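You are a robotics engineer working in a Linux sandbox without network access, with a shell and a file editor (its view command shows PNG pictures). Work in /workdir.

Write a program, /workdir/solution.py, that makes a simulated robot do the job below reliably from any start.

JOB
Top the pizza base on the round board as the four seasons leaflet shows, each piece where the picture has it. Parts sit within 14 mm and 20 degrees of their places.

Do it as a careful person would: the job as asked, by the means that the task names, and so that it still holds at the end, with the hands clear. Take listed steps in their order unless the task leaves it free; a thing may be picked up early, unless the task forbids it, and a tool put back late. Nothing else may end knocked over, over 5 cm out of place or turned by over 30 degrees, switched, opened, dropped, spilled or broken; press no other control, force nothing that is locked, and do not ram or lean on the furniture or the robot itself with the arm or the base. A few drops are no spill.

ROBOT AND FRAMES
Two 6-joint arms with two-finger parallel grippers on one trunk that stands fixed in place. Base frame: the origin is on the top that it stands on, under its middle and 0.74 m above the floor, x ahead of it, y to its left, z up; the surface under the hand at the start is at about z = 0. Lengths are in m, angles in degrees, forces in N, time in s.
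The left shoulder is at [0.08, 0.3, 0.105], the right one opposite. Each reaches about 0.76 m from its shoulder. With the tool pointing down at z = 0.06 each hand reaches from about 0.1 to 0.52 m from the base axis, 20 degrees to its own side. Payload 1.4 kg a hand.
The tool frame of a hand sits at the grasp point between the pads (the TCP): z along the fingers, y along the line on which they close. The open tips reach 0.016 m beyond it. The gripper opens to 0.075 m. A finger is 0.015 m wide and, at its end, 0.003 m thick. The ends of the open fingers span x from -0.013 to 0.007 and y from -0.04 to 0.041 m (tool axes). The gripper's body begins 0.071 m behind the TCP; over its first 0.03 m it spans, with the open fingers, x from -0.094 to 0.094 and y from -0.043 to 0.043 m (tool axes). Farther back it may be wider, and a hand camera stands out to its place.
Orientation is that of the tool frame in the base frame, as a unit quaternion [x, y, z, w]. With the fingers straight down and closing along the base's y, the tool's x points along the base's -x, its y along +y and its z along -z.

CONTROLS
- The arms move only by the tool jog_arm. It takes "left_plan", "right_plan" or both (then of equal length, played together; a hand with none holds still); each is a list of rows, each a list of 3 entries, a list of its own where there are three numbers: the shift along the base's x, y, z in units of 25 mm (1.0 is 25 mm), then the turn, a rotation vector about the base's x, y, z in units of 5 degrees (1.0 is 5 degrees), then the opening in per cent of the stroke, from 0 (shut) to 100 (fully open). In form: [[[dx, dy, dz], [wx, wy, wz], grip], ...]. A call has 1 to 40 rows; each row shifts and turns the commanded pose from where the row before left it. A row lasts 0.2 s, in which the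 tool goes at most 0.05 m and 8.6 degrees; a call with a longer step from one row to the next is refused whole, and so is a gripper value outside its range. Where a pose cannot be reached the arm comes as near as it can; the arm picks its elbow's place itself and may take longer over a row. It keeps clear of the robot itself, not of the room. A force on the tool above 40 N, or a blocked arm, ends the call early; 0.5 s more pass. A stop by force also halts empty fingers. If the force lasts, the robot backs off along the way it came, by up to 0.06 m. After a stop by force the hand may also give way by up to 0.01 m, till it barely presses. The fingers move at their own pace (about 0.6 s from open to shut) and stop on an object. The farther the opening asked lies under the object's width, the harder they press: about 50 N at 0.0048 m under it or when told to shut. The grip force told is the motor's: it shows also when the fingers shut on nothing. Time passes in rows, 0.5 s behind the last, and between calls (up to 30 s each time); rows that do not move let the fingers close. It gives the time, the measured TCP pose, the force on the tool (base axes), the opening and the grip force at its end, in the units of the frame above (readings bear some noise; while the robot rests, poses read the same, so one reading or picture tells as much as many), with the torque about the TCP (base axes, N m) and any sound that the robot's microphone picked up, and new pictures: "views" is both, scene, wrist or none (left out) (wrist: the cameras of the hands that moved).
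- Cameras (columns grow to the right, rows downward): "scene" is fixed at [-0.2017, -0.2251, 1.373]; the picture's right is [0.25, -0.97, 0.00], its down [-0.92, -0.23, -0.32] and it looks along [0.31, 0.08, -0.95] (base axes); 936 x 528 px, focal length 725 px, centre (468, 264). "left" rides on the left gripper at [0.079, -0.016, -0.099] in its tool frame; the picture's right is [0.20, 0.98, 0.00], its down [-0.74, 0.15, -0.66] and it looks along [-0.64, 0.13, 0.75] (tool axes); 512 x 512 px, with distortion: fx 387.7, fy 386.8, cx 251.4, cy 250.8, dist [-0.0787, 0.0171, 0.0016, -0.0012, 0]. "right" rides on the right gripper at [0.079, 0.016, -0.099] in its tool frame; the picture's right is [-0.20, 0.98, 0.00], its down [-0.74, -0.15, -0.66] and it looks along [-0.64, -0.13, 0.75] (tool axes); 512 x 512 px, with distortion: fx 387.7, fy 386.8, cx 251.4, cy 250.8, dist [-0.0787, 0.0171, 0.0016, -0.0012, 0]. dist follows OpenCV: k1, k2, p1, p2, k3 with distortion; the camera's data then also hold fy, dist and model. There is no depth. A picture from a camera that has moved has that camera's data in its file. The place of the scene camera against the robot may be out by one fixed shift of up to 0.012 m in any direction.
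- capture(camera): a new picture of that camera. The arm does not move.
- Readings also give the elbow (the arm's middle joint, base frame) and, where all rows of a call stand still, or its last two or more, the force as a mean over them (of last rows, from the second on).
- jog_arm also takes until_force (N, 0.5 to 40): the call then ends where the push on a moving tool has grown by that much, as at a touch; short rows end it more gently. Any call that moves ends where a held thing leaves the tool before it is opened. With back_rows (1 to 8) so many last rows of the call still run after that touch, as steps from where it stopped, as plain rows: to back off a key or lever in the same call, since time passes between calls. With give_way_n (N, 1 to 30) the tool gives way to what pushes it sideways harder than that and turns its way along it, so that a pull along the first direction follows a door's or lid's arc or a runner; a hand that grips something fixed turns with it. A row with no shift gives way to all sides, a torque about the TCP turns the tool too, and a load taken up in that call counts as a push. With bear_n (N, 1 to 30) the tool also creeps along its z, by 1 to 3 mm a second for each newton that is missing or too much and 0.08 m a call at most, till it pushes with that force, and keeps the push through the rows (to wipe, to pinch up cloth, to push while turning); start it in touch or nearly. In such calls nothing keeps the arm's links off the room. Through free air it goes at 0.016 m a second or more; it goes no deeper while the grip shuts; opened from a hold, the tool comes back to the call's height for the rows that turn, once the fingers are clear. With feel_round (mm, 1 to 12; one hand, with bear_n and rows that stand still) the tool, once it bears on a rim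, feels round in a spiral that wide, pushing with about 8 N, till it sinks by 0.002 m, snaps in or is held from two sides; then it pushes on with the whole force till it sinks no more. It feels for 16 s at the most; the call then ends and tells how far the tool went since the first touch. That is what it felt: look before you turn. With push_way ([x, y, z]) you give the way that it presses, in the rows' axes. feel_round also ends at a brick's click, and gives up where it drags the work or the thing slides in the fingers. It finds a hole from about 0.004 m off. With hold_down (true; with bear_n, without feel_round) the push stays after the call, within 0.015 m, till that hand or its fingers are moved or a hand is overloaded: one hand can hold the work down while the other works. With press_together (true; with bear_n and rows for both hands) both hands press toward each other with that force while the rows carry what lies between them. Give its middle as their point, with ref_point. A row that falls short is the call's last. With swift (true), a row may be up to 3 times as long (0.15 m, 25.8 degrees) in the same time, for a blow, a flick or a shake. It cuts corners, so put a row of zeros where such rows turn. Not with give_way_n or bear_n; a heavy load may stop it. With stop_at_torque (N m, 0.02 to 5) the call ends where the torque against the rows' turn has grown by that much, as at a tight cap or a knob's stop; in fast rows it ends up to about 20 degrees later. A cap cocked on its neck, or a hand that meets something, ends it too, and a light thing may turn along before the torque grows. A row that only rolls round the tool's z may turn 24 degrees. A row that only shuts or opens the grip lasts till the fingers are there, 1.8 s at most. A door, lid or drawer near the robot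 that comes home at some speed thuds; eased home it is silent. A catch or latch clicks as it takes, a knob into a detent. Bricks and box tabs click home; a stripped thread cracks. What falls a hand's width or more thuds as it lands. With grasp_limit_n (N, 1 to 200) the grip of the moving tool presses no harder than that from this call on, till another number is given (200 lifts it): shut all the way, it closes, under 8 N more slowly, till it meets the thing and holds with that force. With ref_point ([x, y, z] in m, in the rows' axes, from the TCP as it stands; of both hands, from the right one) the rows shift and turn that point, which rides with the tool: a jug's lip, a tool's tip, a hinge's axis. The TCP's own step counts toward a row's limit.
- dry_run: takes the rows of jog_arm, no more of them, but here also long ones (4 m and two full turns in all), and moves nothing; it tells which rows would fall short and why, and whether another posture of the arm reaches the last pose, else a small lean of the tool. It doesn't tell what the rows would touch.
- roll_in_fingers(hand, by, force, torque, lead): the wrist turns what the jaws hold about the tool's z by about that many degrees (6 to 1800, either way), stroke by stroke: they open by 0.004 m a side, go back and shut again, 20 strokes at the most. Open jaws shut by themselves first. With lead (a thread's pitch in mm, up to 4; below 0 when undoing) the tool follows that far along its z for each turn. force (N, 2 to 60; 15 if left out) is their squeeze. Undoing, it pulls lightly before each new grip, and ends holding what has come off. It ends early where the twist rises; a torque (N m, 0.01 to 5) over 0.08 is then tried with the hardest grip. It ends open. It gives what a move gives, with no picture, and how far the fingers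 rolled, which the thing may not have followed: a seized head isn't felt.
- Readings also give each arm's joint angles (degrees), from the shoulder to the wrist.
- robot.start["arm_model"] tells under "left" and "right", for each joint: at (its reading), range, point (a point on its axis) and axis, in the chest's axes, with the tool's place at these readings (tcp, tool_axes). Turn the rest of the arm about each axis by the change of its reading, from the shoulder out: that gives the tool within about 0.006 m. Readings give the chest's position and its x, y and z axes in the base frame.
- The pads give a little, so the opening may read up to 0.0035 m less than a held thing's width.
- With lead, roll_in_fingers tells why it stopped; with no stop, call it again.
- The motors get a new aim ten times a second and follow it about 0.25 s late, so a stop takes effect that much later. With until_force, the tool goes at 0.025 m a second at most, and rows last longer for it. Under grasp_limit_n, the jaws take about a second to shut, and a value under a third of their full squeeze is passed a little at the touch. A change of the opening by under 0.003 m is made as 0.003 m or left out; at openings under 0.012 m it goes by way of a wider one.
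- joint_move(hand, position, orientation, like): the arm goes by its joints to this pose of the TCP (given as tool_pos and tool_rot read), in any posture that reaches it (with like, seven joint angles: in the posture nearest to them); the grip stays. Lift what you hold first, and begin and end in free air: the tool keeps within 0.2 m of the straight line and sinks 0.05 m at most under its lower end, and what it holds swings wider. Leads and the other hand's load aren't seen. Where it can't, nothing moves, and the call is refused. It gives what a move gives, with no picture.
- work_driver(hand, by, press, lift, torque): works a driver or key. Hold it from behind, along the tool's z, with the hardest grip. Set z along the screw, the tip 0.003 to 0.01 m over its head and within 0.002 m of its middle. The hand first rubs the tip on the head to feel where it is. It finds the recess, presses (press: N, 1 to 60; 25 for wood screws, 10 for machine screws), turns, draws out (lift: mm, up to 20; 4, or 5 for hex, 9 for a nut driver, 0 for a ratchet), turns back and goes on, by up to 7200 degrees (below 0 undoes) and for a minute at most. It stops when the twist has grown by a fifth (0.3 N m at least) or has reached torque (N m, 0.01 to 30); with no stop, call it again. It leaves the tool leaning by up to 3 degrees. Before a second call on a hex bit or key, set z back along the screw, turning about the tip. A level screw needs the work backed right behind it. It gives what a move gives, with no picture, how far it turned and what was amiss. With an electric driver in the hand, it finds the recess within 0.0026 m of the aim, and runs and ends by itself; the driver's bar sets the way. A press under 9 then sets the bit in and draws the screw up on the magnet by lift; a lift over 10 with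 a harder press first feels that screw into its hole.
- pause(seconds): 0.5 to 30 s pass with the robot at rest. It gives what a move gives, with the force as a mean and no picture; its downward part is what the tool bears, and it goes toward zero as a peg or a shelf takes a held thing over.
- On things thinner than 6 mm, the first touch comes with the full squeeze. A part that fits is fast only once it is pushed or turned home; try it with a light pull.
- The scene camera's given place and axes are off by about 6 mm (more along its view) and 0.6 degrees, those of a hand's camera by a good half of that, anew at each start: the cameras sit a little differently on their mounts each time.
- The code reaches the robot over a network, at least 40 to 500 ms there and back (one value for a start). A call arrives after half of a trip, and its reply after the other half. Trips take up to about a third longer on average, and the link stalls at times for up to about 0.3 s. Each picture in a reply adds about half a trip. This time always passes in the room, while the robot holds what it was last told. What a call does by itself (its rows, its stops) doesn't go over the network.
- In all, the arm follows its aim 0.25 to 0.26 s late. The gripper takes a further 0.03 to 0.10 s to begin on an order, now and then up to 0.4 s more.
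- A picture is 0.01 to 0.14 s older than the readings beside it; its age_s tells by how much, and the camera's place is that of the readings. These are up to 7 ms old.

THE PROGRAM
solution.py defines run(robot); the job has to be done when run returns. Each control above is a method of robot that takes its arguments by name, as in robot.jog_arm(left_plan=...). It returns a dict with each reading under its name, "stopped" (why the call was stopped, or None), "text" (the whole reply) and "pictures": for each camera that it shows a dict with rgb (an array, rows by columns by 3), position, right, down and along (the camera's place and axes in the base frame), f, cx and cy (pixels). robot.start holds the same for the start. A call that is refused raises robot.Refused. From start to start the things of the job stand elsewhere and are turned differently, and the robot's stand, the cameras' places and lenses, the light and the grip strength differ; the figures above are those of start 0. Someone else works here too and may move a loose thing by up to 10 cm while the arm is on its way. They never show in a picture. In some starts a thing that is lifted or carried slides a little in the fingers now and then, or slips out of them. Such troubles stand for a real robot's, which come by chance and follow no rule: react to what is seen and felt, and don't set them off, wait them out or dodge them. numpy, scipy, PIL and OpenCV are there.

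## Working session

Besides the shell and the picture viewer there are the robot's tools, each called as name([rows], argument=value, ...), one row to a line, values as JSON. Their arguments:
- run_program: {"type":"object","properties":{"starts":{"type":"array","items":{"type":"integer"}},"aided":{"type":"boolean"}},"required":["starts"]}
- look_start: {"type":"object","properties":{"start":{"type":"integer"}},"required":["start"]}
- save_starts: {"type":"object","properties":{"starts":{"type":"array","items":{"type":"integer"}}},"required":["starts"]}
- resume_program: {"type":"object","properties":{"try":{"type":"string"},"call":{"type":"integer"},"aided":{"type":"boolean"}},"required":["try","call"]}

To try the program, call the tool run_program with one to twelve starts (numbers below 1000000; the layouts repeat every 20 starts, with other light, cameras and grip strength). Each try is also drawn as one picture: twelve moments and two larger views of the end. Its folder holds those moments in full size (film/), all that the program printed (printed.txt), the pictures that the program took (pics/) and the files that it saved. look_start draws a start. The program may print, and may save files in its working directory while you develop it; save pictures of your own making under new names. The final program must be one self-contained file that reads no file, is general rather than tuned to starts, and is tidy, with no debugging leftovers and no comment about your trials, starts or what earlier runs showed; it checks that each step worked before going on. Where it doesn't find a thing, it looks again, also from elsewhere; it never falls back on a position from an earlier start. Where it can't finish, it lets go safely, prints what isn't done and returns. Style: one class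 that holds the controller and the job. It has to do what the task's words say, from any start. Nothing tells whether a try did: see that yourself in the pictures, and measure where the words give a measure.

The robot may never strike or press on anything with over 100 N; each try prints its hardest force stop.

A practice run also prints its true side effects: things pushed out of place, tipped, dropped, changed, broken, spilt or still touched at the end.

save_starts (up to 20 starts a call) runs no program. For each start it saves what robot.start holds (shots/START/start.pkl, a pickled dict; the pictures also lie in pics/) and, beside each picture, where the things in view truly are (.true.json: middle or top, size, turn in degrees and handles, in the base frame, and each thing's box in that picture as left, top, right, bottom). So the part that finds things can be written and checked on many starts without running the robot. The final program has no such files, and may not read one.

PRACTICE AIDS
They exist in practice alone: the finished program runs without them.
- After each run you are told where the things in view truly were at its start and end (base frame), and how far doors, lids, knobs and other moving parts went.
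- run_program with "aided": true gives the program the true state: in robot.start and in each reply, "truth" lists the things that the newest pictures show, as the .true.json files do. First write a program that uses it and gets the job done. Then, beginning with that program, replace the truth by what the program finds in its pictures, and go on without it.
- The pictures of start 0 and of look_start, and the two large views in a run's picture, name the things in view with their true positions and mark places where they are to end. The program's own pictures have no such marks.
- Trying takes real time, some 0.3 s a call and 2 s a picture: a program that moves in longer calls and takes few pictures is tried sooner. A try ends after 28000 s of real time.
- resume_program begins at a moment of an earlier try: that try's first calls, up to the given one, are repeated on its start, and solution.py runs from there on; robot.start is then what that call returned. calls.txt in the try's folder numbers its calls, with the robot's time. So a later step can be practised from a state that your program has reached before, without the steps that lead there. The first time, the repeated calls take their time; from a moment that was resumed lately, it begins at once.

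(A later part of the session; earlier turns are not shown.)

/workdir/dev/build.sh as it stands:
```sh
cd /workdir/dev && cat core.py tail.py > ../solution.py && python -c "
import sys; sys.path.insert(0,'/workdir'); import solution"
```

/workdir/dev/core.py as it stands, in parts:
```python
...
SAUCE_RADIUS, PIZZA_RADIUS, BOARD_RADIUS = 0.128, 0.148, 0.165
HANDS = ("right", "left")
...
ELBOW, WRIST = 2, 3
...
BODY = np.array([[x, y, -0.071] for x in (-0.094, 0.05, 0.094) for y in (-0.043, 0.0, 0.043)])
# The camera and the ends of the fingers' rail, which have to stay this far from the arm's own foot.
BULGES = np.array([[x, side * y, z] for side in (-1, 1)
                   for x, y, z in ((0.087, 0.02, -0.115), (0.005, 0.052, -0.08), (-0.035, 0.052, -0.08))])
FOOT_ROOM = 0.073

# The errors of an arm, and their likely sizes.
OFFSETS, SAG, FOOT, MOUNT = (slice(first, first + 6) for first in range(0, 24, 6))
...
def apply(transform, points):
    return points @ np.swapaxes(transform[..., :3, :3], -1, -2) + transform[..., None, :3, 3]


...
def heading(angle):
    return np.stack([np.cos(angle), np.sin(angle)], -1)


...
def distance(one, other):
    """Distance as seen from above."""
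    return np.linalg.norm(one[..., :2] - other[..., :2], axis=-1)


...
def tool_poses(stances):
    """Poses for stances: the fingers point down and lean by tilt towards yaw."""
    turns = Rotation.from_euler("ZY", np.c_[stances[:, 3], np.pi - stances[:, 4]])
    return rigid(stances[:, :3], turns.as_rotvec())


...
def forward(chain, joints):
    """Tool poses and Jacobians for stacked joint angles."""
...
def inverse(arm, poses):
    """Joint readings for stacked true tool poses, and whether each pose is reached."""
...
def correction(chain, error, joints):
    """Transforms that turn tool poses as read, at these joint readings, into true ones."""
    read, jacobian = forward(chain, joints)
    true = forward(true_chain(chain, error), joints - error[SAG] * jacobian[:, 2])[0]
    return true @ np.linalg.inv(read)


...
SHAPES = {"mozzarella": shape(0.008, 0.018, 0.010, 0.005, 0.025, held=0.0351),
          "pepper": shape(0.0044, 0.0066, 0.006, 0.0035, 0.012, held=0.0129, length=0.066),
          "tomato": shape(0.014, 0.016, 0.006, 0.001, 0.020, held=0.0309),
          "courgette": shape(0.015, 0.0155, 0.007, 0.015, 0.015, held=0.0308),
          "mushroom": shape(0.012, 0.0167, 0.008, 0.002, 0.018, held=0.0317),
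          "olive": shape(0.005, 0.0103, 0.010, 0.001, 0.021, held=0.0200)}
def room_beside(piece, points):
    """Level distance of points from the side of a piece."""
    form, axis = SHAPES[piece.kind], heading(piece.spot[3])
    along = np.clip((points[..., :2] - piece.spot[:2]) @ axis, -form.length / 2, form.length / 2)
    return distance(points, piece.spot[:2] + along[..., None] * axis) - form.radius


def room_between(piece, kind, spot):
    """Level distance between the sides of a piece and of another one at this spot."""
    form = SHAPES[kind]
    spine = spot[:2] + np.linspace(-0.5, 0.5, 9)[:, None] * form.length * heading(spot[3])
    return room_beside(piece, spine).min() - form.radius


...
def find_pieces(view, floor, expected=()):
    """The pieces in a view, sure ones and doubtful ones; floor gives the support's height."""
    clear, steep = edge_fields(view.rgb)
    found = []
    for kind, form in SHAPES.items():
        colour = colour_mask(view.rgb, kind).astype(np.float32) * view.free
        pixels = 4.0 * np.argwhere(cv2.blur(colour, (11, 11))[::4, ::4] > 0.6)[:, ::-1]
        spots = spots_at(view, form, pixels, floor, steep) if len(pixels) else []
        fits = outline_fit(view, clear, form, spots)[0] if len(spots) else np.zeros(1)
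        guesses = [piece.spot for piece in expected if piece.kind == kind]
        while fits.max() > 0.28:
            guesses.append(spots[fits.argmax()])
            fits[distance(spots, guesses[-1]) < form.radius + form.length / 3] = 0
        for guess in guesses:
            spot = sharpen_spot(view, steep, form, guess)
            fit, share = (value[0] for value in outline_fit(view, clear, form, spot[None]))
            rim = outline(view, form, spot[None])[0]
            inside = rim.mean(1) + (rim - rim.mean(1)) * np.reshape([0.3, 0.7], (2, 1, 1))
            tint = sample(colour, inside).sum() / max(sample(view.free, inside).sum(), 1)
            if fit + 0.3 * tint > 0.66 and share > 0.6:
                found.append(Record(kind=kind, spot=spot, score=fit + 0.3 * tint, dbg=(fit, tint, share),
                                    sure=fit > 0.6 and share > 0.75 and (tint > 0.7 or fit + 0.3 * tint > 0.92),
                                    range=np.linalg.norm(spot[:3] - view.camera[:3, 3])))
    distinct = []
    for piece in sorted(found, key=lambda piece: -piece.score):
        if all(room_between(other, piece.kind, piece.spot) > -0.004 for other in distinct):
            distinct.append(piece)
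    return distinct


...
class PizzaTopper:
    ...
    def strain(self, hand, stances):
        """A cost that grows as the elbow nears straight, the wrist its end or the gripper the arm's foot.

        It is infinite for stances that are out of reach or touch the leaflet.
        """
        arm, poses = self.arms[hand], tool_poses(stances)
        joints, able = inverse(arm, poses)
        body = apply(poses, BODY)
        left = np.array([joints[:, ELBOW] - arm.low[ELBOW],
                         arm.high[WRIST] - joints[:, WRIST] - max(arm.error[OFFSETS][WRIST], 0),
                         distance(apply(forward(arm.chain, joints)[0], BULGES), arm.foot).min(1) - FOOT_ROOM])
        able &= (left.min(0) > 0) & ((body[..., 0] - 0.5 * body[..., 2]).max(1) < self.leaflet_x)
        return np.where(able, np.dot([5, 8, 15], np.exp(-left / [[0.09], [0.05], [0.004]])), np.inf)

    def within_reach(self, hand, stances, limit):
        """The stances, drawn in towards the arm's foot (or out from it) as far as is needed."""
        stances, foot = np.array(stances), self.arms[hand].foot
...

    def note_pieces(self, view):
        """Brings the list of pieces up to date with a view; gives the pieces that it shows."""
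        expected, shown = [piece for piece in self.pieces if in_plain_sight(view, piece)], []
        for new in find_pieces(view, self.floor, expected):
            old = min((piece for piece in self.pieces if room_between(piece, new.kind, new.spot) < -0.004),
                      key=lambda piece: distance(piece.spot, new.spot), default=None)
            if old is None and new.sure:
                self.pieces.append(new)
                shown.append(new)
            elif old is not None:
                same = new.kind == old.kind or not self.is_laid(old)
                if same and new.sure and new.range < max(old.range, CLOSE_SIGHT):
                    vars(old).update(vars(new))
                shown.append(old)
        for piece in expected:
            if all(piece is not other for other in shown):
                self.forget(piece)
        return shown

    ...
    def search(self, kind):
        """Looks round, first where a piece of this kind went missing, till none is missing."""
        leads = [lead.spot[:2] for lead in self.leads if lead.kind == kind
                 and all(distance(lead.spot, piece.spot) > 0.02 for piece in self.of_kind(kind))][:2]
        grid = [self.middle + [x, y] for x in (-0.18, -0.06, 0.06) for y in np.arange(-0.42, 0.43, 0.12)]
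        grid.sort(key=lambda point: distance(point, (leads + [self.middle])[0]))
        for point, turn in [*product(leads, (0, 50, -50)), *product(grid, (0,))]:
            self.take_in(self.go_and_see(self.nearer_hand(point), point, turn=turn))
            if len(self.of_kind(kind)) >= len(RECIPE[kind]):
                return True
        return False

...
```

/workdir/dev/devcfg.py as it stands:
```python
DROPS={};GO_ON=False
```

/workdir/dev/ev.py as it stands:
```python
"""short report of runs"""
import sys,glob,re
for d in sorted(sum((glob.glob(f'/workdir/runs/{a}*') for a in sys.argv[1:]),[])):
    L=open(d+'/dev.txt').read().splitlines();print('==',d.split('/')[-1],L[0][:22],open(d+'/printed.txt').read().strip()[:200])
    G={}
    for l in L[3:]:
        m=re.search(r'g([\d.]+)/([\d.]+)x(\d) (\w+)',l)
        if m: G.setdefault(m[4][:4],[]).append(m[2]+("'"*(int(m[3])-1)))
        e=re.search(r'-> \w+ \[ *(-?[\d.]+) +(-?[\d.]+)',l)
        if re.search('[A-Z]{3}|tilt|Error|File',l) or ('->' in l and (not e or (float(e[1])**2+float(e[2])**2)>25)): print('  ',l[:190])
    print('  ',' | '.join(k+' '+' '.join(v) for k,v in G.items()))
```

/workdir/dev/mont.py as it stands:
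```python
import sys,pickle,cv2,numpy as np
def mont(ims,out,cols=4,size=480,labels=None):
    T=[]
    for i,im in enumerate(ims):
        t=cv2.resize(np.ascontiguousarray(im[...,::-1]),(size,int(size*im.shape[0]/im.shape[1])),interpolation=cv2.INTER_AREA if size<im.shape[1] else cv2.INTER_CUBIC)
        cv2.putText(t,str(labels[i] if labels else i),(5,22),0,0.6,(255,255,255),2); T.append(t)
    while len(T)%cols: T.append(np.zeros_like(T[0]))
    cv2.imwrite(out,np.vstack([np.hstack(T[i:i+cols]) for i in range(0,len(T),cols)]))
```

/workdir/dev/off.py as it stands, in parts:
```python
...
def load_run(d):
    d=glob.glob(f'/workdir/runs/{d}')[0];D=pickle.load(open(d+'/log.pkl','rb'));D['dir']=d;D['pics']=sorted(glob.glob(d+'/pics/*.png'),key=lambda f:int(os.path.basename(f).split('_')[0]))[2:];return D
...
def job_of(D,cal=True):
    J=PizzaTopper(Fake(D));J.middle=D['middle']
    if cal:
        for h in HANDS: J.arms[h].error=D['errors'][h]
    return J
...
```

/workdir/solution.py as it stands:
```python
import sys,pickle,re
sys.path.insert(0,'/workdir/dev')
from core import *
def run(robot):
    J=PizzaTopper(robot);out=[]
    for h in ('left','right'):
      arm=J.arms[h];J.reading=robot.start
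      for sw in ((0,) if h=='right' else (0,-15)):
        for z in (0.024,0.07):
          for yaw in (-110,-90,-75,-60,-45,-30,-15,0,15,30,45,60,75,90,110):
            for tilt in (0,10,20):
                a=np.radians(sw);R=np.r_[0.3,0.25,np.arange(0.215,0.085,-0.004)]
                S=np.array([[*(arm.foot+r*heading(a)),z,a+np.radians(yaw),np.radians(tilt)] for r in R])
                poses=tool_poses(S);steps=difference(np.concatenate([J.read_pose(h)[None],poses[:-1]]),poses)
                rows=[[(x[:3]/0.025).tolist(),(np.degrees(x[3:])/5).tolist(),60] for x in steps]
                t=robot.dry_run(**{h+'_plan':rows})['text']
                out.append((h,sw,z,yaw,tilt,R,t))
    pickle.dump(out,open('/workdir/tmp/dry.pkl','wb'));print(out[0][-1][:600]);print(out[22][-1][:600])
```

```bash
cd /workdir/dev; python - <<'E'
s=open('core.py').read()
def rep(a,b):
    global s
    assert s.count(a)==1,(s.count(a),a)
    s=s.replace(a,b)
rep("""# The camera and the ends of the fingers' rail, which have to stay this far from the arm's own foot.
BULGES = np.array([[x, side * y, z] for side in (-1, 1)
                   for x, y, z in ((0.087, 0.02, -0.115), (0.005, 0.052, -0.08), (-0.035, 0.052, -0.08))])
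FOOT_ROOM = 0.073
""","""# The left hand's camera and the corners of its rail, which have to stay this far from the arm's foot.
BULGES = np.array([[0.087, -0.018, -0.129]] + [[x, y, -0.055] for x in (-0.05, 0.0) for y in (-0.057, 0.057)])
FOOT_ROOM = 0.068
""")
rep("""        body = apply(poses, BODY)
        left = np.array([joints[:, ELBOW] - arm.low[ELBOW],
                         arm.high[WRIST] - joints[:, WRIST] - max(arm.error[OFFSETS][WRIST], 0),
                         distance(apply(forward(arm.chain, joints)[0], BULGES), arm.foot).min(1) - FOOT_ROOM])
        able &= (left.min(0) > 0) & ((body[..., 0] - 0.5 * body[..., 2]).max(1) < self.leaflet_x)
        return np.where(able, np.dot([5, 8, 15], np.exp(-left / [[0.09], [0.05], [0.004]])), np.inf)
""","""        body = apply(poses, BODY)
        bulges = apply(np.array([poses, forward(arm.chain, joints)[0]]), BULGES * [1, np.sign(arm.foot[1]), 1])
        true_room, read_room = distance(bulges, arm.foot).min(2) - FOOT_ROOM
        spare = np.array([joints[:, ELBOW] - arm.low[ELBOW],
                          arm.high[WRIST] - joints[:, WRIST] - max(arm.error[OFFSETS][WRIST], 0),
                          np.minimum(read_room, true_room + 0.01)])
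        able &= (spare.min(0) > 0) & ((body[..., 0] - 0.5 * body[..., 2]).max(1) < self.leaflet_x)
        return np.where(able, np.dot([5, 8, 20], np.exp(-spare / [[0.09], [0.05], [0.005]])), np.inf)
""")
rep('''def room_between(piece, kind, spot):
    """Level distance between the sides of a piece and of another one at this spot."""
    form = SHAPES[kind]
    spine = spot[:2] + np.linspace(-0.5, 0.5, 9)[:, None] * form.length * heading(spot[3])
    return room_beside(piece, spine).min() - form.radius
''','''def spine(kind, spot):
    return spot[:2] + np.linspace(-0.5, 0.5, 9)[:, None] * SHAPES[kind].length * heading(spot[3])


def room_between(piece, kind, spot):
    """Level distance between the sides of a piece and of another one at this spot."""
    return room_beside(piece, spine(kind, spot)).min() - SHAPES[kind].radius
''')
rep('''            if fit + 0.3 * tint > 0.66 and share > 0.6:
                found.append(Record(kind=kind, spot=spot, score=fit + 0.3 * tint, dbg=(fit, tint, share),
                                    sure=fit > 0.6 and share > 0.75 and (tint > 0.7 or fit + 0.3 * tint > 0.92),
''','''            score = fit + 0.3 * tint
            if score > 0.66 and share > 0.6:
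                found.append(Record(kind=kind, spot=spot, score=score, sure=score > 0.89 and share > 0.75,
''')
rep('''            if old is None and new.sure:
''','''            if old is None and new.sure and not self.is_crust(new):
''')
rep('''    def note_pieces(self, view):
''','''    def is_crust(self, piece):
        """Whether a strip is no more than a stretch of the yellow crust."""
        radii = distance(spine(piece.kind, piece.spot), self.middle)
        return piece.kind == "pepper" and radii.min() > SAUCE_RADIUS - 0.008 and radii.max() < BOARD_RADIUS

    def note_pieces(self, view):
''')
rep('''        for point, turn in [*product(leads, (0, 50, -50)), *product(grid, (0,))]:
''','''        for point, turn in [*product(leads, (0, 50, -50)), *product(grid, (0,)), *product(grid, (50, -50))]:
''')
open('core.py','w').write(s)
E
python plan.py 0 11 8 6; python plan.py; sh build.sh
```

```text
0 [ 0.36 -0.1 ] [0.36 0.21] 0.015 -6 pepp:4/20 pepp:7/15 toma:7/25
0 [ 0.33 -0.1 ] [0.33 0.21] -0.015 -6 pepp:3/20 FAIL:pepper toma:6/20
0 [ 0.36 -0.1 ] [0.36 0.21] 0.015 6 pepp:3/20 toma:7/25
0 [ 0.33 -0.1 ] [0.33 0.21] -0.015 6 toma:5/20
11 [ 0.36 -0.05] [0.36 0.28] 0.015 -6 pepp:7/25 pepp:6/25 toma:5/20
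11 [ 0.33 -0.05] [0.33 0.28] -0.015 -6 pepp:5/20 FAIL:pepper
11 [ 0.36 -0.05] [0.36 0.28] 0.015 6 pepp:7/20 pepp:7/25 toma:4/20
11 [ 0.33 -0.05] [0.33 0.28] -0.015 6 pepp:5/20 pepp:6/20
8 [0.36 0.  ] [0.36 0.32] 0.015 -6 
8 [0.33 0.  ] [0.33 0.32] -0.015 -6 pepp:19/0
8 [0.36 0.  ] [0.36 0.32] 0.015 6 
8 [0.33 0.  ] [0.33 0.32] -0.015 6 
6 [0.36 0.  ] [0.36 0.32] 0.015 -6 
6 [0.33 0.  ] [0.33 0.32] -0.015 -6 pepp:19/0
6 [0.36 0.  ] [0.36 0.32] 0.015 6 
6 [0.33 0.  ] [0.33 0.32] -0.015 6 
0 [ 0.34 -0.1 ] [0.34 0.21] 0 0 pepp:3/20 toma:6/25
1 [0.34 0.  ] [0.34 0.32] 0 0 
2 [ 0.34 -0.1 ] [0.34 0.21] 0 0 pepp:3/20 toma:6/25
3 [0.34 0.  ] [0.34 0.32] 0 0 
4 [0.39 0.05] [0.39 0.37] 0 0 cour:6/25
5 [ 0.34 -0.1 ] [0.34 0.21] 0 0 FAIL:pepper toma:6/25
6 [0.34 0.  ] [0.34 0.32] 0 0 
7 [ 0.34 -0.1 ] [0.34 0.21] 0 0 pepp:3/20 toma:6/25
8 [0.34 0.  ] [0.34 0.32] 0 0 
9 [ 0.34 -0.1 ] [0.34 0.21] 0 0 pepp:3/20 toma:6/25
10 [ 0.39 -0.05] [0.4  0.26] 0 0 pepp:6/25 pepp:11/25 toma:6/25
11 [ 0.34 -0.05] [0.34 0.28] 0 0 pepp:6/20 pepp:6/20
12 [ 0.34 -0.05] [0.34 0.26] 0 0 pepp:6/20 pepp:6/20
13 [ 0.39 -0.15] [0.39 0.17] 0 0 pepp:5/20 relay:pepp toma:7/25 toma:7/25 relay:toma
14 [0.39 0.  ] [0.4  0.32] 0 0 pepp:5/20 pepp:5/20 toma:4/20 cour:4/20
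15 [ 0.39 -0.1 ] [0.4  0.21] 0 0 pepp:5/25 pepp:4/20 toma:3/20 toma:12/25
16 [0.39 0.  ] [0.39 0.32] 0 0 pepp:5/20 pepp:5/20 toma:4/20 cour:4/20
17 [0.34 0.  ] [0.34 0.32] 0 0 
18 [0.39 0.05] [0.39 0.4 ] 0 0 cour:6/25
19 [ 0.39 -0.15] [0.4  0.17] 0 0 pepp:5/20 relay:pepp toma:7/25 toma:7/25 relay:toma mush:3/20
```

```bash
cd /workdir/dev; cat > x.py <<'E'
from off import *
for d in sorted(glob.glob('/workdir/runs/*/log.pkl')):
    D=load_run(d.split('/')[-2]);L=D['log']
    if 'errors' not in D or 'arm_model' not in L[0][2] or len(D['errors']['left'])!=24: continue
    J=job_of(D);o=[]
    for h in HANDS:
        arm=J.arms[h];S=np.array([[*(arm.foot+[.15,0]),.022,-np.pi/2,0]]);j,ok=inverse(arm,tool_poses(S));rp=forward(arm.chain,j)
        rp=(np.linalg.inv(correction(arm.chain,arm.error,j))@tool_poses(S))[0]
        o.append(f"{h} wr {np.degrees(arm.error[3]):.1f} tcp {(rp[0,3]-S[0,0])*1e3:.0f} rail {(apply(rp,np.array([[0,0,-.055]]))[0,0]-S[0,0])*1e3:.0f}")
    print(d.split('/')[-2],(D['middle']*1e3).round(),*o)
E
python x.py
```

```text
Traceback (most recent call last):
  File "/workdir/dev/x.py", line 3, in <module>
    D=load_run(d.split('/')[-2]);L=D['log']
  File "/workdir/dev/off.py", line 8, in load_run
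    d=glob.glob(f'/workdir/runs/{d}')[0];D=pickle.load(open(d+'/log.pkl','rb'));D['dir']=d;D['pics']=sorted(glob.glob(d+'/pics/*.png'),key=lambda f:int(os.path.basename(f).split('_')[0]))[2:];return D
                                                                                ~^^^^^^^
TypeError: list indices must be integers or slices, not str
```

run_program(starts=[3,6,10,11], aided=true)

```text
start 3: the program ran to its end; ended at 735 s after 394 calls; force stops 0; side effects: none; picture: runs/023_start3/film.png
truly, at the start (base frame, m): mozzarella ball middle [0.2, -0.363, 0.017], turned -87.0 degrees; yellow pepper strip middle [0.21, 0.373, 0.01], turned -90.0 degrees; yellow pepper strip middle [0.21, 0.257, 0.01], turned -90.0 degrees; yellow pepper strip middle [0.265, 0.373, 0.01], turned -90.0 degrees; yellow pepper strip middle [0.265, 0.257, 0.01], turned -90.0 degrees; tomato half middle [0.425, 0.39, 0.014], turned -90.0 degrees; tomato half middle [0.425, 0.315, 0.014], turned -90.0 degrees; tomato half middle [0.425, 0.24, 0.014], turned -90.0 degrees; courgette round middle [0.387, -0.279, 0.012], turned -87.0 degrees; courgette round middle [0.39, -0.354, 0.012], turned -87.0 degrees; courgette round middle [0.393, -0.429, 0.012], turned -87.0 degrees; mushroom cap middle [0.345, 0.39, 0.013], turned -90.0 degrees; mushroom cap middle [0.345, 0.315, 0.013], turned -90.0 degrees; mushroom cap middle [0.345, 0.24, 0.013], turned -90.0 degrees; black olive middle [0.286, -0.272, 0.015], turned -87.0 degrees; black olive middle [0.289, -0.33, 0.015], turned -87.0 degrees
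truly, at the end (base frame, m): mozzarella ball middle [0.341, -0.002, 0.031], turned 12.0 degrees; yellow pepper strip middle [0.342, -0.075, 0.024], turned 90.0 degrees; yellow pepper strip middle [0.269, 0.001, 0.024], turned 0.0 degrees; yellow pepper strip middle [0.418, 0.0, 0.024], turned 180.0 degrees; yellow pepper strip middle [0.342, 0.075, 0.024], turned -90.0 degrees; tomato half middle [0.385, 0.043, 0.028], turned -142.0 degrees; tomato half middle [0.435, 0.046, 0.028], turned -81.0 degrees; tomato half middle [0.388, 0.095, 0.028], turned -173.0 degrees; courgette round middle [0.388, -0.093, 0.026], turned 1.0 degrees; courgette round middle [0.384, -0.044, 0.026], turned -25.0 degrees; courgette round middle [0.434, -0.045, 0.026], turned -77.0 degrees; mushroom cap middle [0.248, 0.048, 0.027], turned -144.0 degrees; mushroom cap middle [0.299, 0.044, 0.027], turned -140.0 degrees; black olive middle [0.264, -0.078, 0.029], turned -48.0 degrees; black olive middle [0.305, -0.079, 0.029], turned -68.0 degrees; black olive middle [0.303, -0.039, 0.029], turned -21.0 degrees
The pizza is topped.

start 6: the program ran to its end; ended at 645 s after 413 calls; force stops 0; side effects: none; picture: runs/023_start6/film.png
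truly, at the start (base frame, m): mozzarella ball middle [0.205, -0.326, 0.017], turned -93.0 degrees; yellow pepper strip middle [0.21, 0.373, 0.01], turned -90.0 degrees; yellow pepper strip middle [0.21, 0.257, 0.01], turned -90.0 degrees; yellow pepper strip middle [0.265, 0.373, 0.01], turned -90.0 degrees; yellow pepper strip middle [0.265, 0.257, 0.01], turned -90.0 degrees; tomato half middle [0.425, 0.39, 0.014], turned -90.0 degrees; tomato half middle [0.425, 0.315, 0.014], turned -90.0 degrees; tomato half middle [0.425, 0.24, 0.014], turned -90.0 degrees; courgette round middle [0.399, -0.26, 0.012], turned -93.0 degrees; courgette round middle [0.395, -0.335, 0.012], turned -93.0 degrees; courgette round middle [0.391, -0.41, 0.012], turned -93.0 degrees; mushroom cap middle [0.345, 0.39, 0.013], turned -90.0 degrees; mushroom cap middle [0.345, 0.315, 0.013], turned -90.0 degrees; mushroom cap middle [0.345, 0.24, 0.013], turned -90.0 degrees; black olive middle [0.299, -0.243, 0.015], turned -93.0 degrees; black olive middle [0.296, -0.301, 0.015], turned -93.0 degrees
truly, at the end (base frame, m): mozzarella ball middle [0.341, 0.001, 0.031], turned -4.0 degrees; yellow pepper strip middle [0.341, -0.077, 0.024], turned 90.0 degrees; yellow pepper strip middle [0.266, 0.002, 0.024], turned 0.0 degrees; yellow pepper strip middle [0.415, 0.0, 0.024], turned 179.0 degrees; yellow pepper strip middle [0.343, 0.077, 0.024], turned -91.0 degrees; tomato half middle [0.384, 0.043, 0.028], turned -160.0 degrees; tomato half middle [0.434, 0.046, 0.028], turned -83.0 degrees; tomato half middle [0.388, 0.093, 0.028], turned -173.0 degrees; courgette round middle [0.386, -0.091, 0.026], turned -7.0 degrees; courgette round middle [0.434, -0.046, 0.026], turned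 -97.0 degrees; courgette round middle [0.383, -0.042, 0.026], turned -19.0 degrees; mushroom cap middle [0.299, 0.044, 0.027], turned -143.0 degrees; mushroom cap middle [0.296, 0.093, 0.027], turned -135.0 degrees; black olive middle [0.304, -0.036, 0.029], turned -27.0 degrees; topping tray middle [0.305, -0.331, 0.007], turned -93.0 degrees; topping tray middle [0.325, 0.315, 0.007], turned -90.0 degrees
The pizza is topped.

start 10: the program ran to its end; ended at 811 s after 411 calls; force stops 0; side effects: none; picture: runs/023_start10/film.png
truly, at the start (base frame, m): mozzarella ball middle [0.232, -0.393, 0.017], turned -84.0 degrees; yellow pepper strip middle [0.26, 0.323, 0.01], turned -90.0 degrees; yellow pepper strip middle [0.26, 0.207, 0.01], turned -90.0 degrees; yellow pepper strip middle [0.315, 0.323, 0.01], turned -90.0 degrees; yellow pepper strip middle [0.315, 0.207, 0.01], turned -90.0 degrees; tomato half middle [0.475, 0.34, 0.014], turned -90.0 degrees; tomato half middle [0.475, 0.265, 0.014], turned -90.0 degrees; tomato half middle [0.475, 0.19, 0.014], turned -90.0 degrees; courgette round middle [0.413, -0.299, 0.012], turned -84.0 degrees; courgette round middle [0.421, -0.374, 0.012], turned -84.0 degrees; courgette round middle [0.428, -0.448, 0.012], turned -84.0 degrees; mushroom cap middle [0.395, 0.34, 0.013], turned -90.0 degrees; mushroom cap middle [0.395, 0.265, 0.013], turned -90.0 degrees; mushroom cap middle [0.395, 0.19, 0.013], turned -90.0 degrees; black olive middle [0.313, -0.297, 0.015], turned -84.0 degrees; black olive middle [0.318, -0.355, 0.015], turned -84.0 degrees
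truly, at the end (base frame, m): mozzarella ball middle [0.393, -0.05, 0.031], turned -18.0 degrees; yellow pepper strip middle [0.318, -0.051, 0.024], turned -180.0 degrees; yellow pepper strip middle [0.468, -0.051, 0.024], turned -180.0 degrees; yellow pepper strip middle [0.393, -0.125, 0.024], turned 91.0 degrees; yellow pepper strip middle [0.393, 0.025, 0.024], turned -90.0 degrees; tomato half middle [0.436, -0.007, 0.028], turned -135.0 degrees; tomato half middle [0.486, -0.003, 0.028], turned -91.0 degrees; tomato half middle [0.439, 0.043, 0.028], turned -170.0 degrees; courgette round middle [0.439, -0.142, 0.026], turned -136.0 degrees; courgette round middle [0.436, -0.092, 0.026], turned -28.0 degrees; courgette round middle [0.488, -0.095, 0.026], turned -66.0 degrees; mushroom cap middle [0.299, -0.004, 0.027], turned -134.0 degrees; mushroom cap middle [0.351, -0.008, 0.027], turned -130.0 degrees; mushroom cap middle [0.346, 0.044, 0.027], turned -130.0 degrees; black olive middle [0.315, -0.129, 0.029], turned -50.0 degrees; black olive middle [0.357, -0.131, 0.029], turned -58.0 degrees
The pizza is topped.

start 11: the program ran to its end; ended at 687 s after 409 calls; force stops 0; side effects: none; picture: runs/023_start11/film.png
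truly, at the start (base frame, m): mozzarella ball middle [0.201, -0.386, 0.017], turned -92.0 degrees; yellow pepper strip middle [0.206, 0.336, 0.01], turned -90.0 degrees; yellow pepper strip middle [0.206, 0.22, 0.01], turned -90.0 degrees; yellow pepper strip middle [0.261, 0.336, 0.01], turned -90.0 degrees; yellow pepper strip middle [0.261, 0.22, 0.01], turned -90.0 degrees; tomato half middle [0.421, 0.354, 0.014], turned -90.0 degrees; tomato half middle [0.421, 0.279, 0.014], turned -90.0 degrees; tomato half middle [0.421, 0.204, 0.014], turned -90.0 degrees; courgette round middle [0.394, -0.319, 0.012], turned -92.0 degrees; courgette round middle [0.391, -0.394, 0.012], turned -92.0 degrees; courgette round middle [0.388, -0.469, 0.012], turned -92.0 degrees; mushroom cap middle [0.341, 0.353, 0.013], turned -90.0 degrees; mushroom cap middle [0.341, 0.278, 0.013], turned -90.0 degrees; mushroom cap middle [0.341, 0.203, 0.013], turned -90.0 degrees; black olive middle [0.295, -0.303, 0.015], turned -92.0 degrees; black olive middle [0.292, -0.361, 0.015], turned -92.0 degrees
truly, at the end (base frame, m): mozzarella ball middle [0.341, -0.05, 0.031], turned -5.0 degrees; yellow pepper strip middle [0.342, -0.126, 0.024], turned 90.0 degrees; yellow pepper strip middle [0.266, -0.051, 0.024], turned 0.0 degrees; yellow pepper strip middle [0.414, -0.05, 0.024], turned -180.0 degrees; yellow pepper strip middle [0.341, 0.026, 0.024], turned -90.0 degrees; tomato half middle [0.383, -0.006, 0.028], turned -142.0 degrees; tomato half middle [0.435, -0.003, 0.028], turned -79.0 degrees; tomato half middle [0.386, 0.042, 0.028], turned -173.0 degrees; courgette round middle [0.386, -0.143, 0.026], turned 12.0 degrees; courgette round middle [0.383, -0.093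, 0.026], turned -30.0 degrees; courgette round middle [0.434, -0.096, 0.026], turned -80.0 degrees; mushroom cap middle [0.247, -0.004, 0.027], turned -129.0 degrees; mushroom cap middle [0.298, -0.008, 0.027], turned -137.0 degrees; black olive middle [0.306, -0.13, 0.029], turned -27.0 degrees; black olive middle [0.265, -0.129, 0.029], turned -37.0 degrees; black olive middle [0.304, -0.09, 0.029], turned 5.0 degrees
The pizza is topped.
```

```bash
cd /workdir/dev; python ev.py 023 | head -70; sed -i "s#glob.glob('/workdir/runs/\*/log.pkl')#glob.glob('/workdir/runs/0[12]*/log.pkl')#" x.py; python x.py
```

```text
== 023_start10 59 cal [390. -53.] 719 The pizza is topped.
   146 [129] g12.7/4.4x2 pepper left RELAY [312. 319.] 10.5 [  0.  90. -91.] -> pepp [ 0.2 -0.6] 1.21
   411 END [] [390.6 -54.2] -0.0 18 cpu 58
   mozz 2.2 | pepp 2.6 2.1 4.0 4.4' 4.4' | toma 3.2 3.9 3.3 | cour 2.5 4.0 4.2 | mush 2.1 3.6 2.2' | oliv 4.6' 3.0 2.7 2.9
== 023_start11 59 cal [342. -53.] 776 The pizza is topped.
   102 [81] g12.6/4.1x2 pepper left  [263. 333.] 6.6 [20. 90. -0.] -> pepp [ 8.  -0.1] 1.07
   253 STOPPED stopped in row 3 (right hand): the held thing left the tool; the commanded pose is now the measured one
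   409 END [] [341.8 -53.7] -0.1 18 cpu 55
   mozz 3.1' | pepp 4.1' 4.6' 3.9' 4.6' 4.6' | toma 2.6 4.6 2.8 | cour 2.1 4.6 5.2 | mush 3.0 2.7 3.2' | oliv 2.2 4.1 3.2 3.0
== 023_start3 60 cal [345.   1.] 760 The pizza is topped.
   230 STOPPED stopped in row 3 (right hand): the held thing left the tool; the commanded pose is now the measured one
   262   FORGET mushroom [348.6 240.4]
   276   SEARCH mushroom
   280   SEARCHED True
   359 STOPPED stopped in row 3 (right hand): the held thing left the tool; the commanded pose is now the measured one
   394 END [] [345.6   2.2] -0.2 18 cpu 53
   mozz 2.4 | pepp 2.4 5.0 4.6' 4.1' | toma 3.1' 3.7 3.3 | cour 2.4 4.2 2.2 | mush 4.3 2.2 3.7' | oliv 3.8 2.3 2.6 4.8
== 023_start6 60 cal [326.   3.] 776 The pizza is topped.
   226 STOPPED stopped in row 3 (right hand): the held thing left the tool; the commanded pose is now the measured one
   413 END [] [326.2   3. ] -0.1 18 cpu 55
   mozz 3.4' | pepp 3.2 3.7' 3.9' 4.3' | toma 2.6' 3.3 3.1 | cour 4.1 4.7 4.0' | mush 3.2 2.3' 3.2' | oliv 4.3' 2.3 3.4 5.2
017_start1 [341.  -3.] right wr -2.9 tcp 3 rail 5 left wr 2.5 tcp -0 rail -2
017_start2 [348. -99.] right wr -3.0 tcp -7 rail -3 left wr -0.1 tcp -5 rail -5
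017_start3 [344.   1.] right wr 0.3 tcp -4 rail -4 left wr -2.4 tcp -2 rail 1
017_start5 [359. -98.] right wr -5.9 tcp -15 rail -9 left wr -2.1 tcp -17 rail -14
017_start6 [326.   4.] right wr 0.5 tcp 15 rail 16 left wr 6.4 tcp 17 rail 12
017_start7 [ 350. -102.] right wr -3.6 tcp -4 rail -1 left wr -0.6 tcp -8 rail -7
019_start1 [341.  -3.] right wr -2.8 tcp 2 rail 5 left wr 3.1 tcp -1 rail -3
019_start3 [345.   1.] right wr 0.3 tcp -4 rail -4 left wr -2.2 tcp -3 rail 0
019_start6 [326.   3.] right wr 0.5 tcp 15 rail 16 left wr 6.5 tcp 17 rail 12
019_start9 [ 346. -100.] right wr -0.8 tcp -5 rail -3 left wr -1.9 tcp -3 rail 0
023_start10 [390. -53.] right wr 1.1 tcp 4 rail 4 left wr -0.2 tcp 5 rail 6
023_start11 [342. -53.] right wr 0.2 tcp 3 rail 3 left wr -2.3 tcp -3 rail -1
023_start3 [345.   1.] right wr 0.4 tcp -5 rail -5 left wr -2.3 tcp -2 rail 1
023_start6 [326.   3.] right wr 0.6 tcp 15 rail 16 left wr 6.5 tcp 17 rail 12
```

View /workdir/runs/023_start10/film.png

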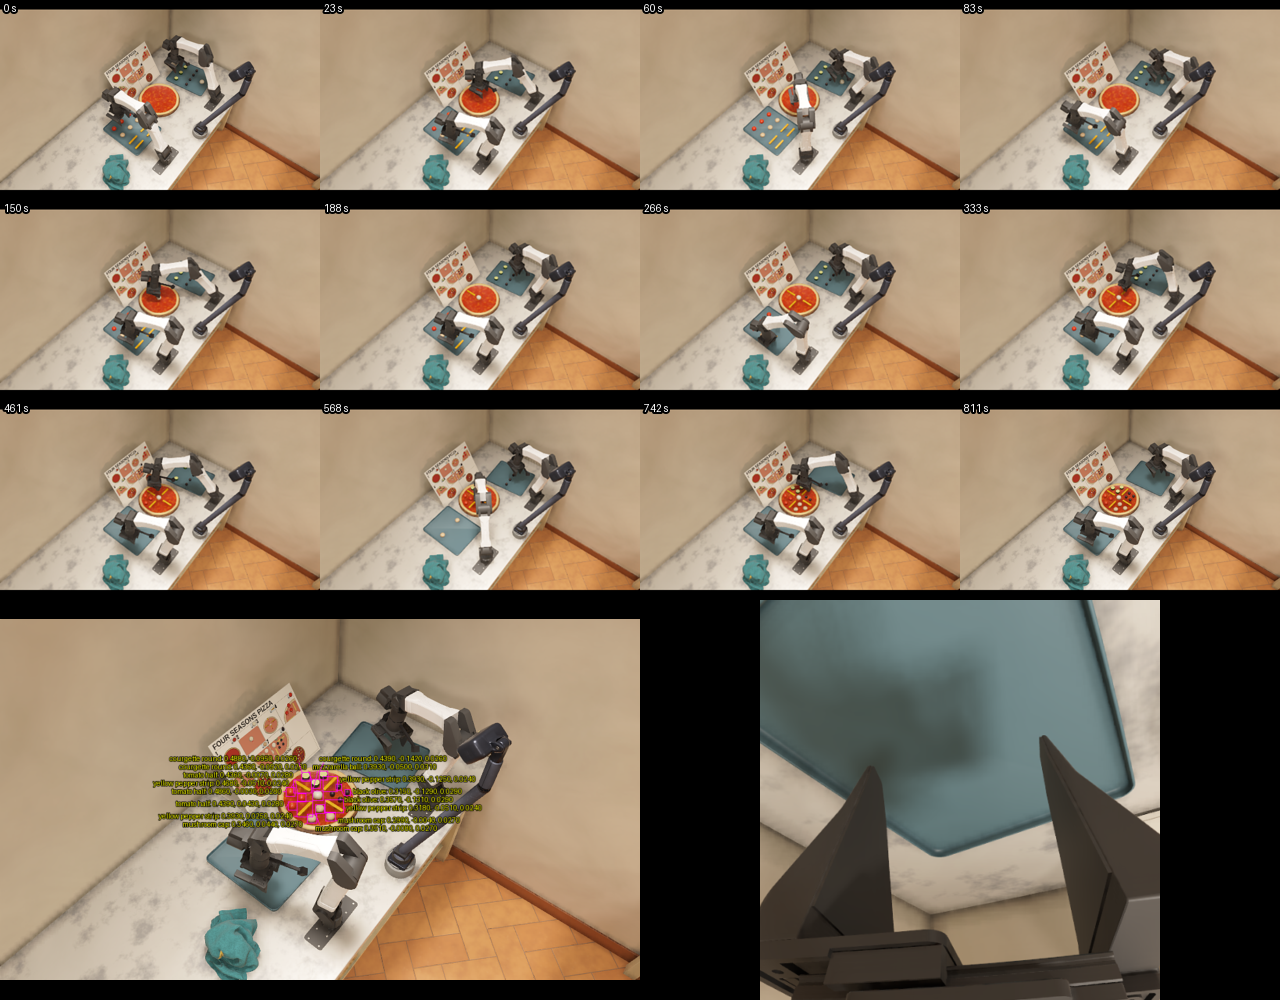

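```bash
cd /workdir/dev; echo "DROPS={'mozzarella':1,'pepper':2,'tomato':2,'courgette':2,'mushroom':2,'olive':2};GO_ON=True" > devcfg.py; sh build.sh
```

```text
(no output)
```

run_program(starts=[8,12], aided=true)

```text
start 8: the program ran to its end; ended at 2411 s after 1262 calls; force stops 0; side effects: none; picture: runs/024_start8/film.png
truly, at the start (base frame, m): mozzarella ball middle [0.197, -0.349, 0.017], turned -96.0 degrees; yellow pepper strip middle [0.21, 0.373, 0.01], turned -90.0 degrees; yellow pepper strip middle [0.21, 0.257, 0.01], turned -90.0 degrees; yellow pepper strip middle [0.265, 0.373, 0.01], turned -90.0 degrees; yellow pepper strip middle [0.265, 0.257, 0.01], turned -90.0 degrees; tomato half middle [0.425, 0.39, 0.014], turned -90.0 degrees; tomato half middle [0.425, 0.315, 0.014], turned -90.0 degrees; tomato half middle [0.425, 0.24, 0.014], turned -90.0 degrees; courgette round middle [0.393, -0.293, 0.012], turned -96.0 degrees; courgette round middle [0.386, -0.367, 0.012], turned -96.0 degrees; courgette round middle [0.379, -0.442, 0.012], turned -96.0 degrees; mushroom cap middle [0.345, 0.39, 0.013], turned -90.0 degrees; mushroom cap middle [0.345, 0.315, 0.013], turned -90.0 degrees; mushroom cap middle [0.345, 0.24, 0.013], turned -90.0 degrees; black olive middle [0.295, -0.271, 0.015], turned -96.0 degrees; black olive middle [0.289, -0.329, 0.015], turned -96.0 degrees
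truly, at the end (base frame, m): mozzarella ball middle [0.342, 0.001, 0.03], turned 8.0 degrees; yellow pepper strip middle [0.341, -0.077, 0.024], turned 90.0 degrees; yellow pepper strip middle [0.265, -0.001, 0.024], turned 0.0 degrees; yellow pepper strip middle [0.339, 0.071, 0.024], turned 90.0 degrees; yellow pepper strip middle [0.418, 0.001, 0.024], turned 0.0 degrees; tomato half middle [0.434, 0.046, 0.028], turned -98.0 degrees; tomato half middle [0.385, 0.091, 0.027], turned -109.0 degrees; tomato half middle [0.383, 0.043, 0.028], turned -105.0 degrees; courgette round middle [0.384, -0.042, 0.025], turned -73.0 degrees; courgette round middle [0.433, -0.042, 0.025], turned -93.0 degrees; courgette round middle [0.385, -0.088, 0.025], turned -106.0 degrees; mushroom cap middle [0.354, 0.169, 0.011], turned 127.0 degrees; mushroom cap middle [0.347, 0.175, 0.03], turned -101.0 degrees; black olive middle [0.305, -0.078, 0.028], turned -91.0 degrees; black olive middle [0.262, -0.034, 0.028], turned 9.0 degrees; black olive middle [0.265, -0.081, 0.028], turned -89.0 degrees
Not done: mushroom

start 12: the program ran to its end; ended at 3035 s after 1553 calls; force stops 0; side effects: none; picture: runs/024_start12/film.png
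truly, at the start (base frame, m): mozzarella ball middle [0.22, -0.412, 0.017], turned -89.0 degrees; yellow pepper strip middle [0.21, 0.323, 0.01], turned -90.0 degrees; yellow pepper strip middle [0.21, 0.207, 0.01], turned -90.0 degrees; yellow pepper strip middle [0.265, 0.323, 0.01], turned -90.0 degrees; yellow pepper strip middle [0.265, 0.207, 0.01], turned -90.0 degrees; tomato half middle [0.425, 0.34, 0.014], turned -90.0 degrees; tomato half middle [0.425, 0.265, 0.014], turned -90.0 degrees; tomato half middle [0.425, 0.19, 0.014], turned -90.0 degrees; courgette round middle [0.409, -0.334, 0.012], turned -89.0 degrees; courgette round middle [0.41, -0.409, 0.012], turned -89.0 degrees; courgette round middle [0.412, -0.484, 0.012], turned -89.0 degrees; mushroom cap middle [0.345, 0.34, 0.013], turned -90.0 degrees; mushroom cap middle [0.345, 0.265, 0.013], turned -90.0 degrees; mushroom cap middle [0.345, 0.19, 0.013], turned -90.0 degrees; black olive middle [0.309, -0.324, 0.015], turned -89.0 degrees; black olive middle [0.31, -0.382, 0.015], turned -89.0 degrees
truly, at the end (base frame, m): mozzarella ball middle [0.339, -0.054, 0.03], turned -97.0 degrees; yellow pepper strip middle [0.342, -0.125, 0.024], turned 91.0 degrees; yellow pepper strip middle [0.268, -0.051, 0.024], turned 1.0 degrees; yellow pepper strip middle [0.417, -0.049, 0.024], turned -179.0 degrees; yellow pepper strip middle [0.341, 0.024, 0.024], turned -89.0 degrees; tomato half middle [0.385, -0.008, 0.028], turned -98.0 degrees; tomato half middle [0.436, -0.003, 0.028], turned -112.0 degrees; courgette round middle [0.383, -0.133, 0.04], turned -68.0 degrees; courgette round middle [0.383, -0.133, 0.025], turned 95.0 degrees; courgette round middle [0.385, -0.093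, 0.025], turned -13.0 degrees; mushroom cap middle [0.3, -0.009, 0.027], turned -150.0 degrees; mushroom cap middle [0.295, 0.043, 0.027], turned -131.0 degrees; black olive middle [0.265, -0.129, 0.028], turned -42.0 degrees; black olive middle [0.306, -0.09, 0.028], turned 73.0 degrees; black olive middle [0.266, -0.087, 0.028], turned 17.0 degrees; black olive middle [0.308, -0.129, 0.028], turned -51.0 degrees
Not done: courgette, mushroom
```

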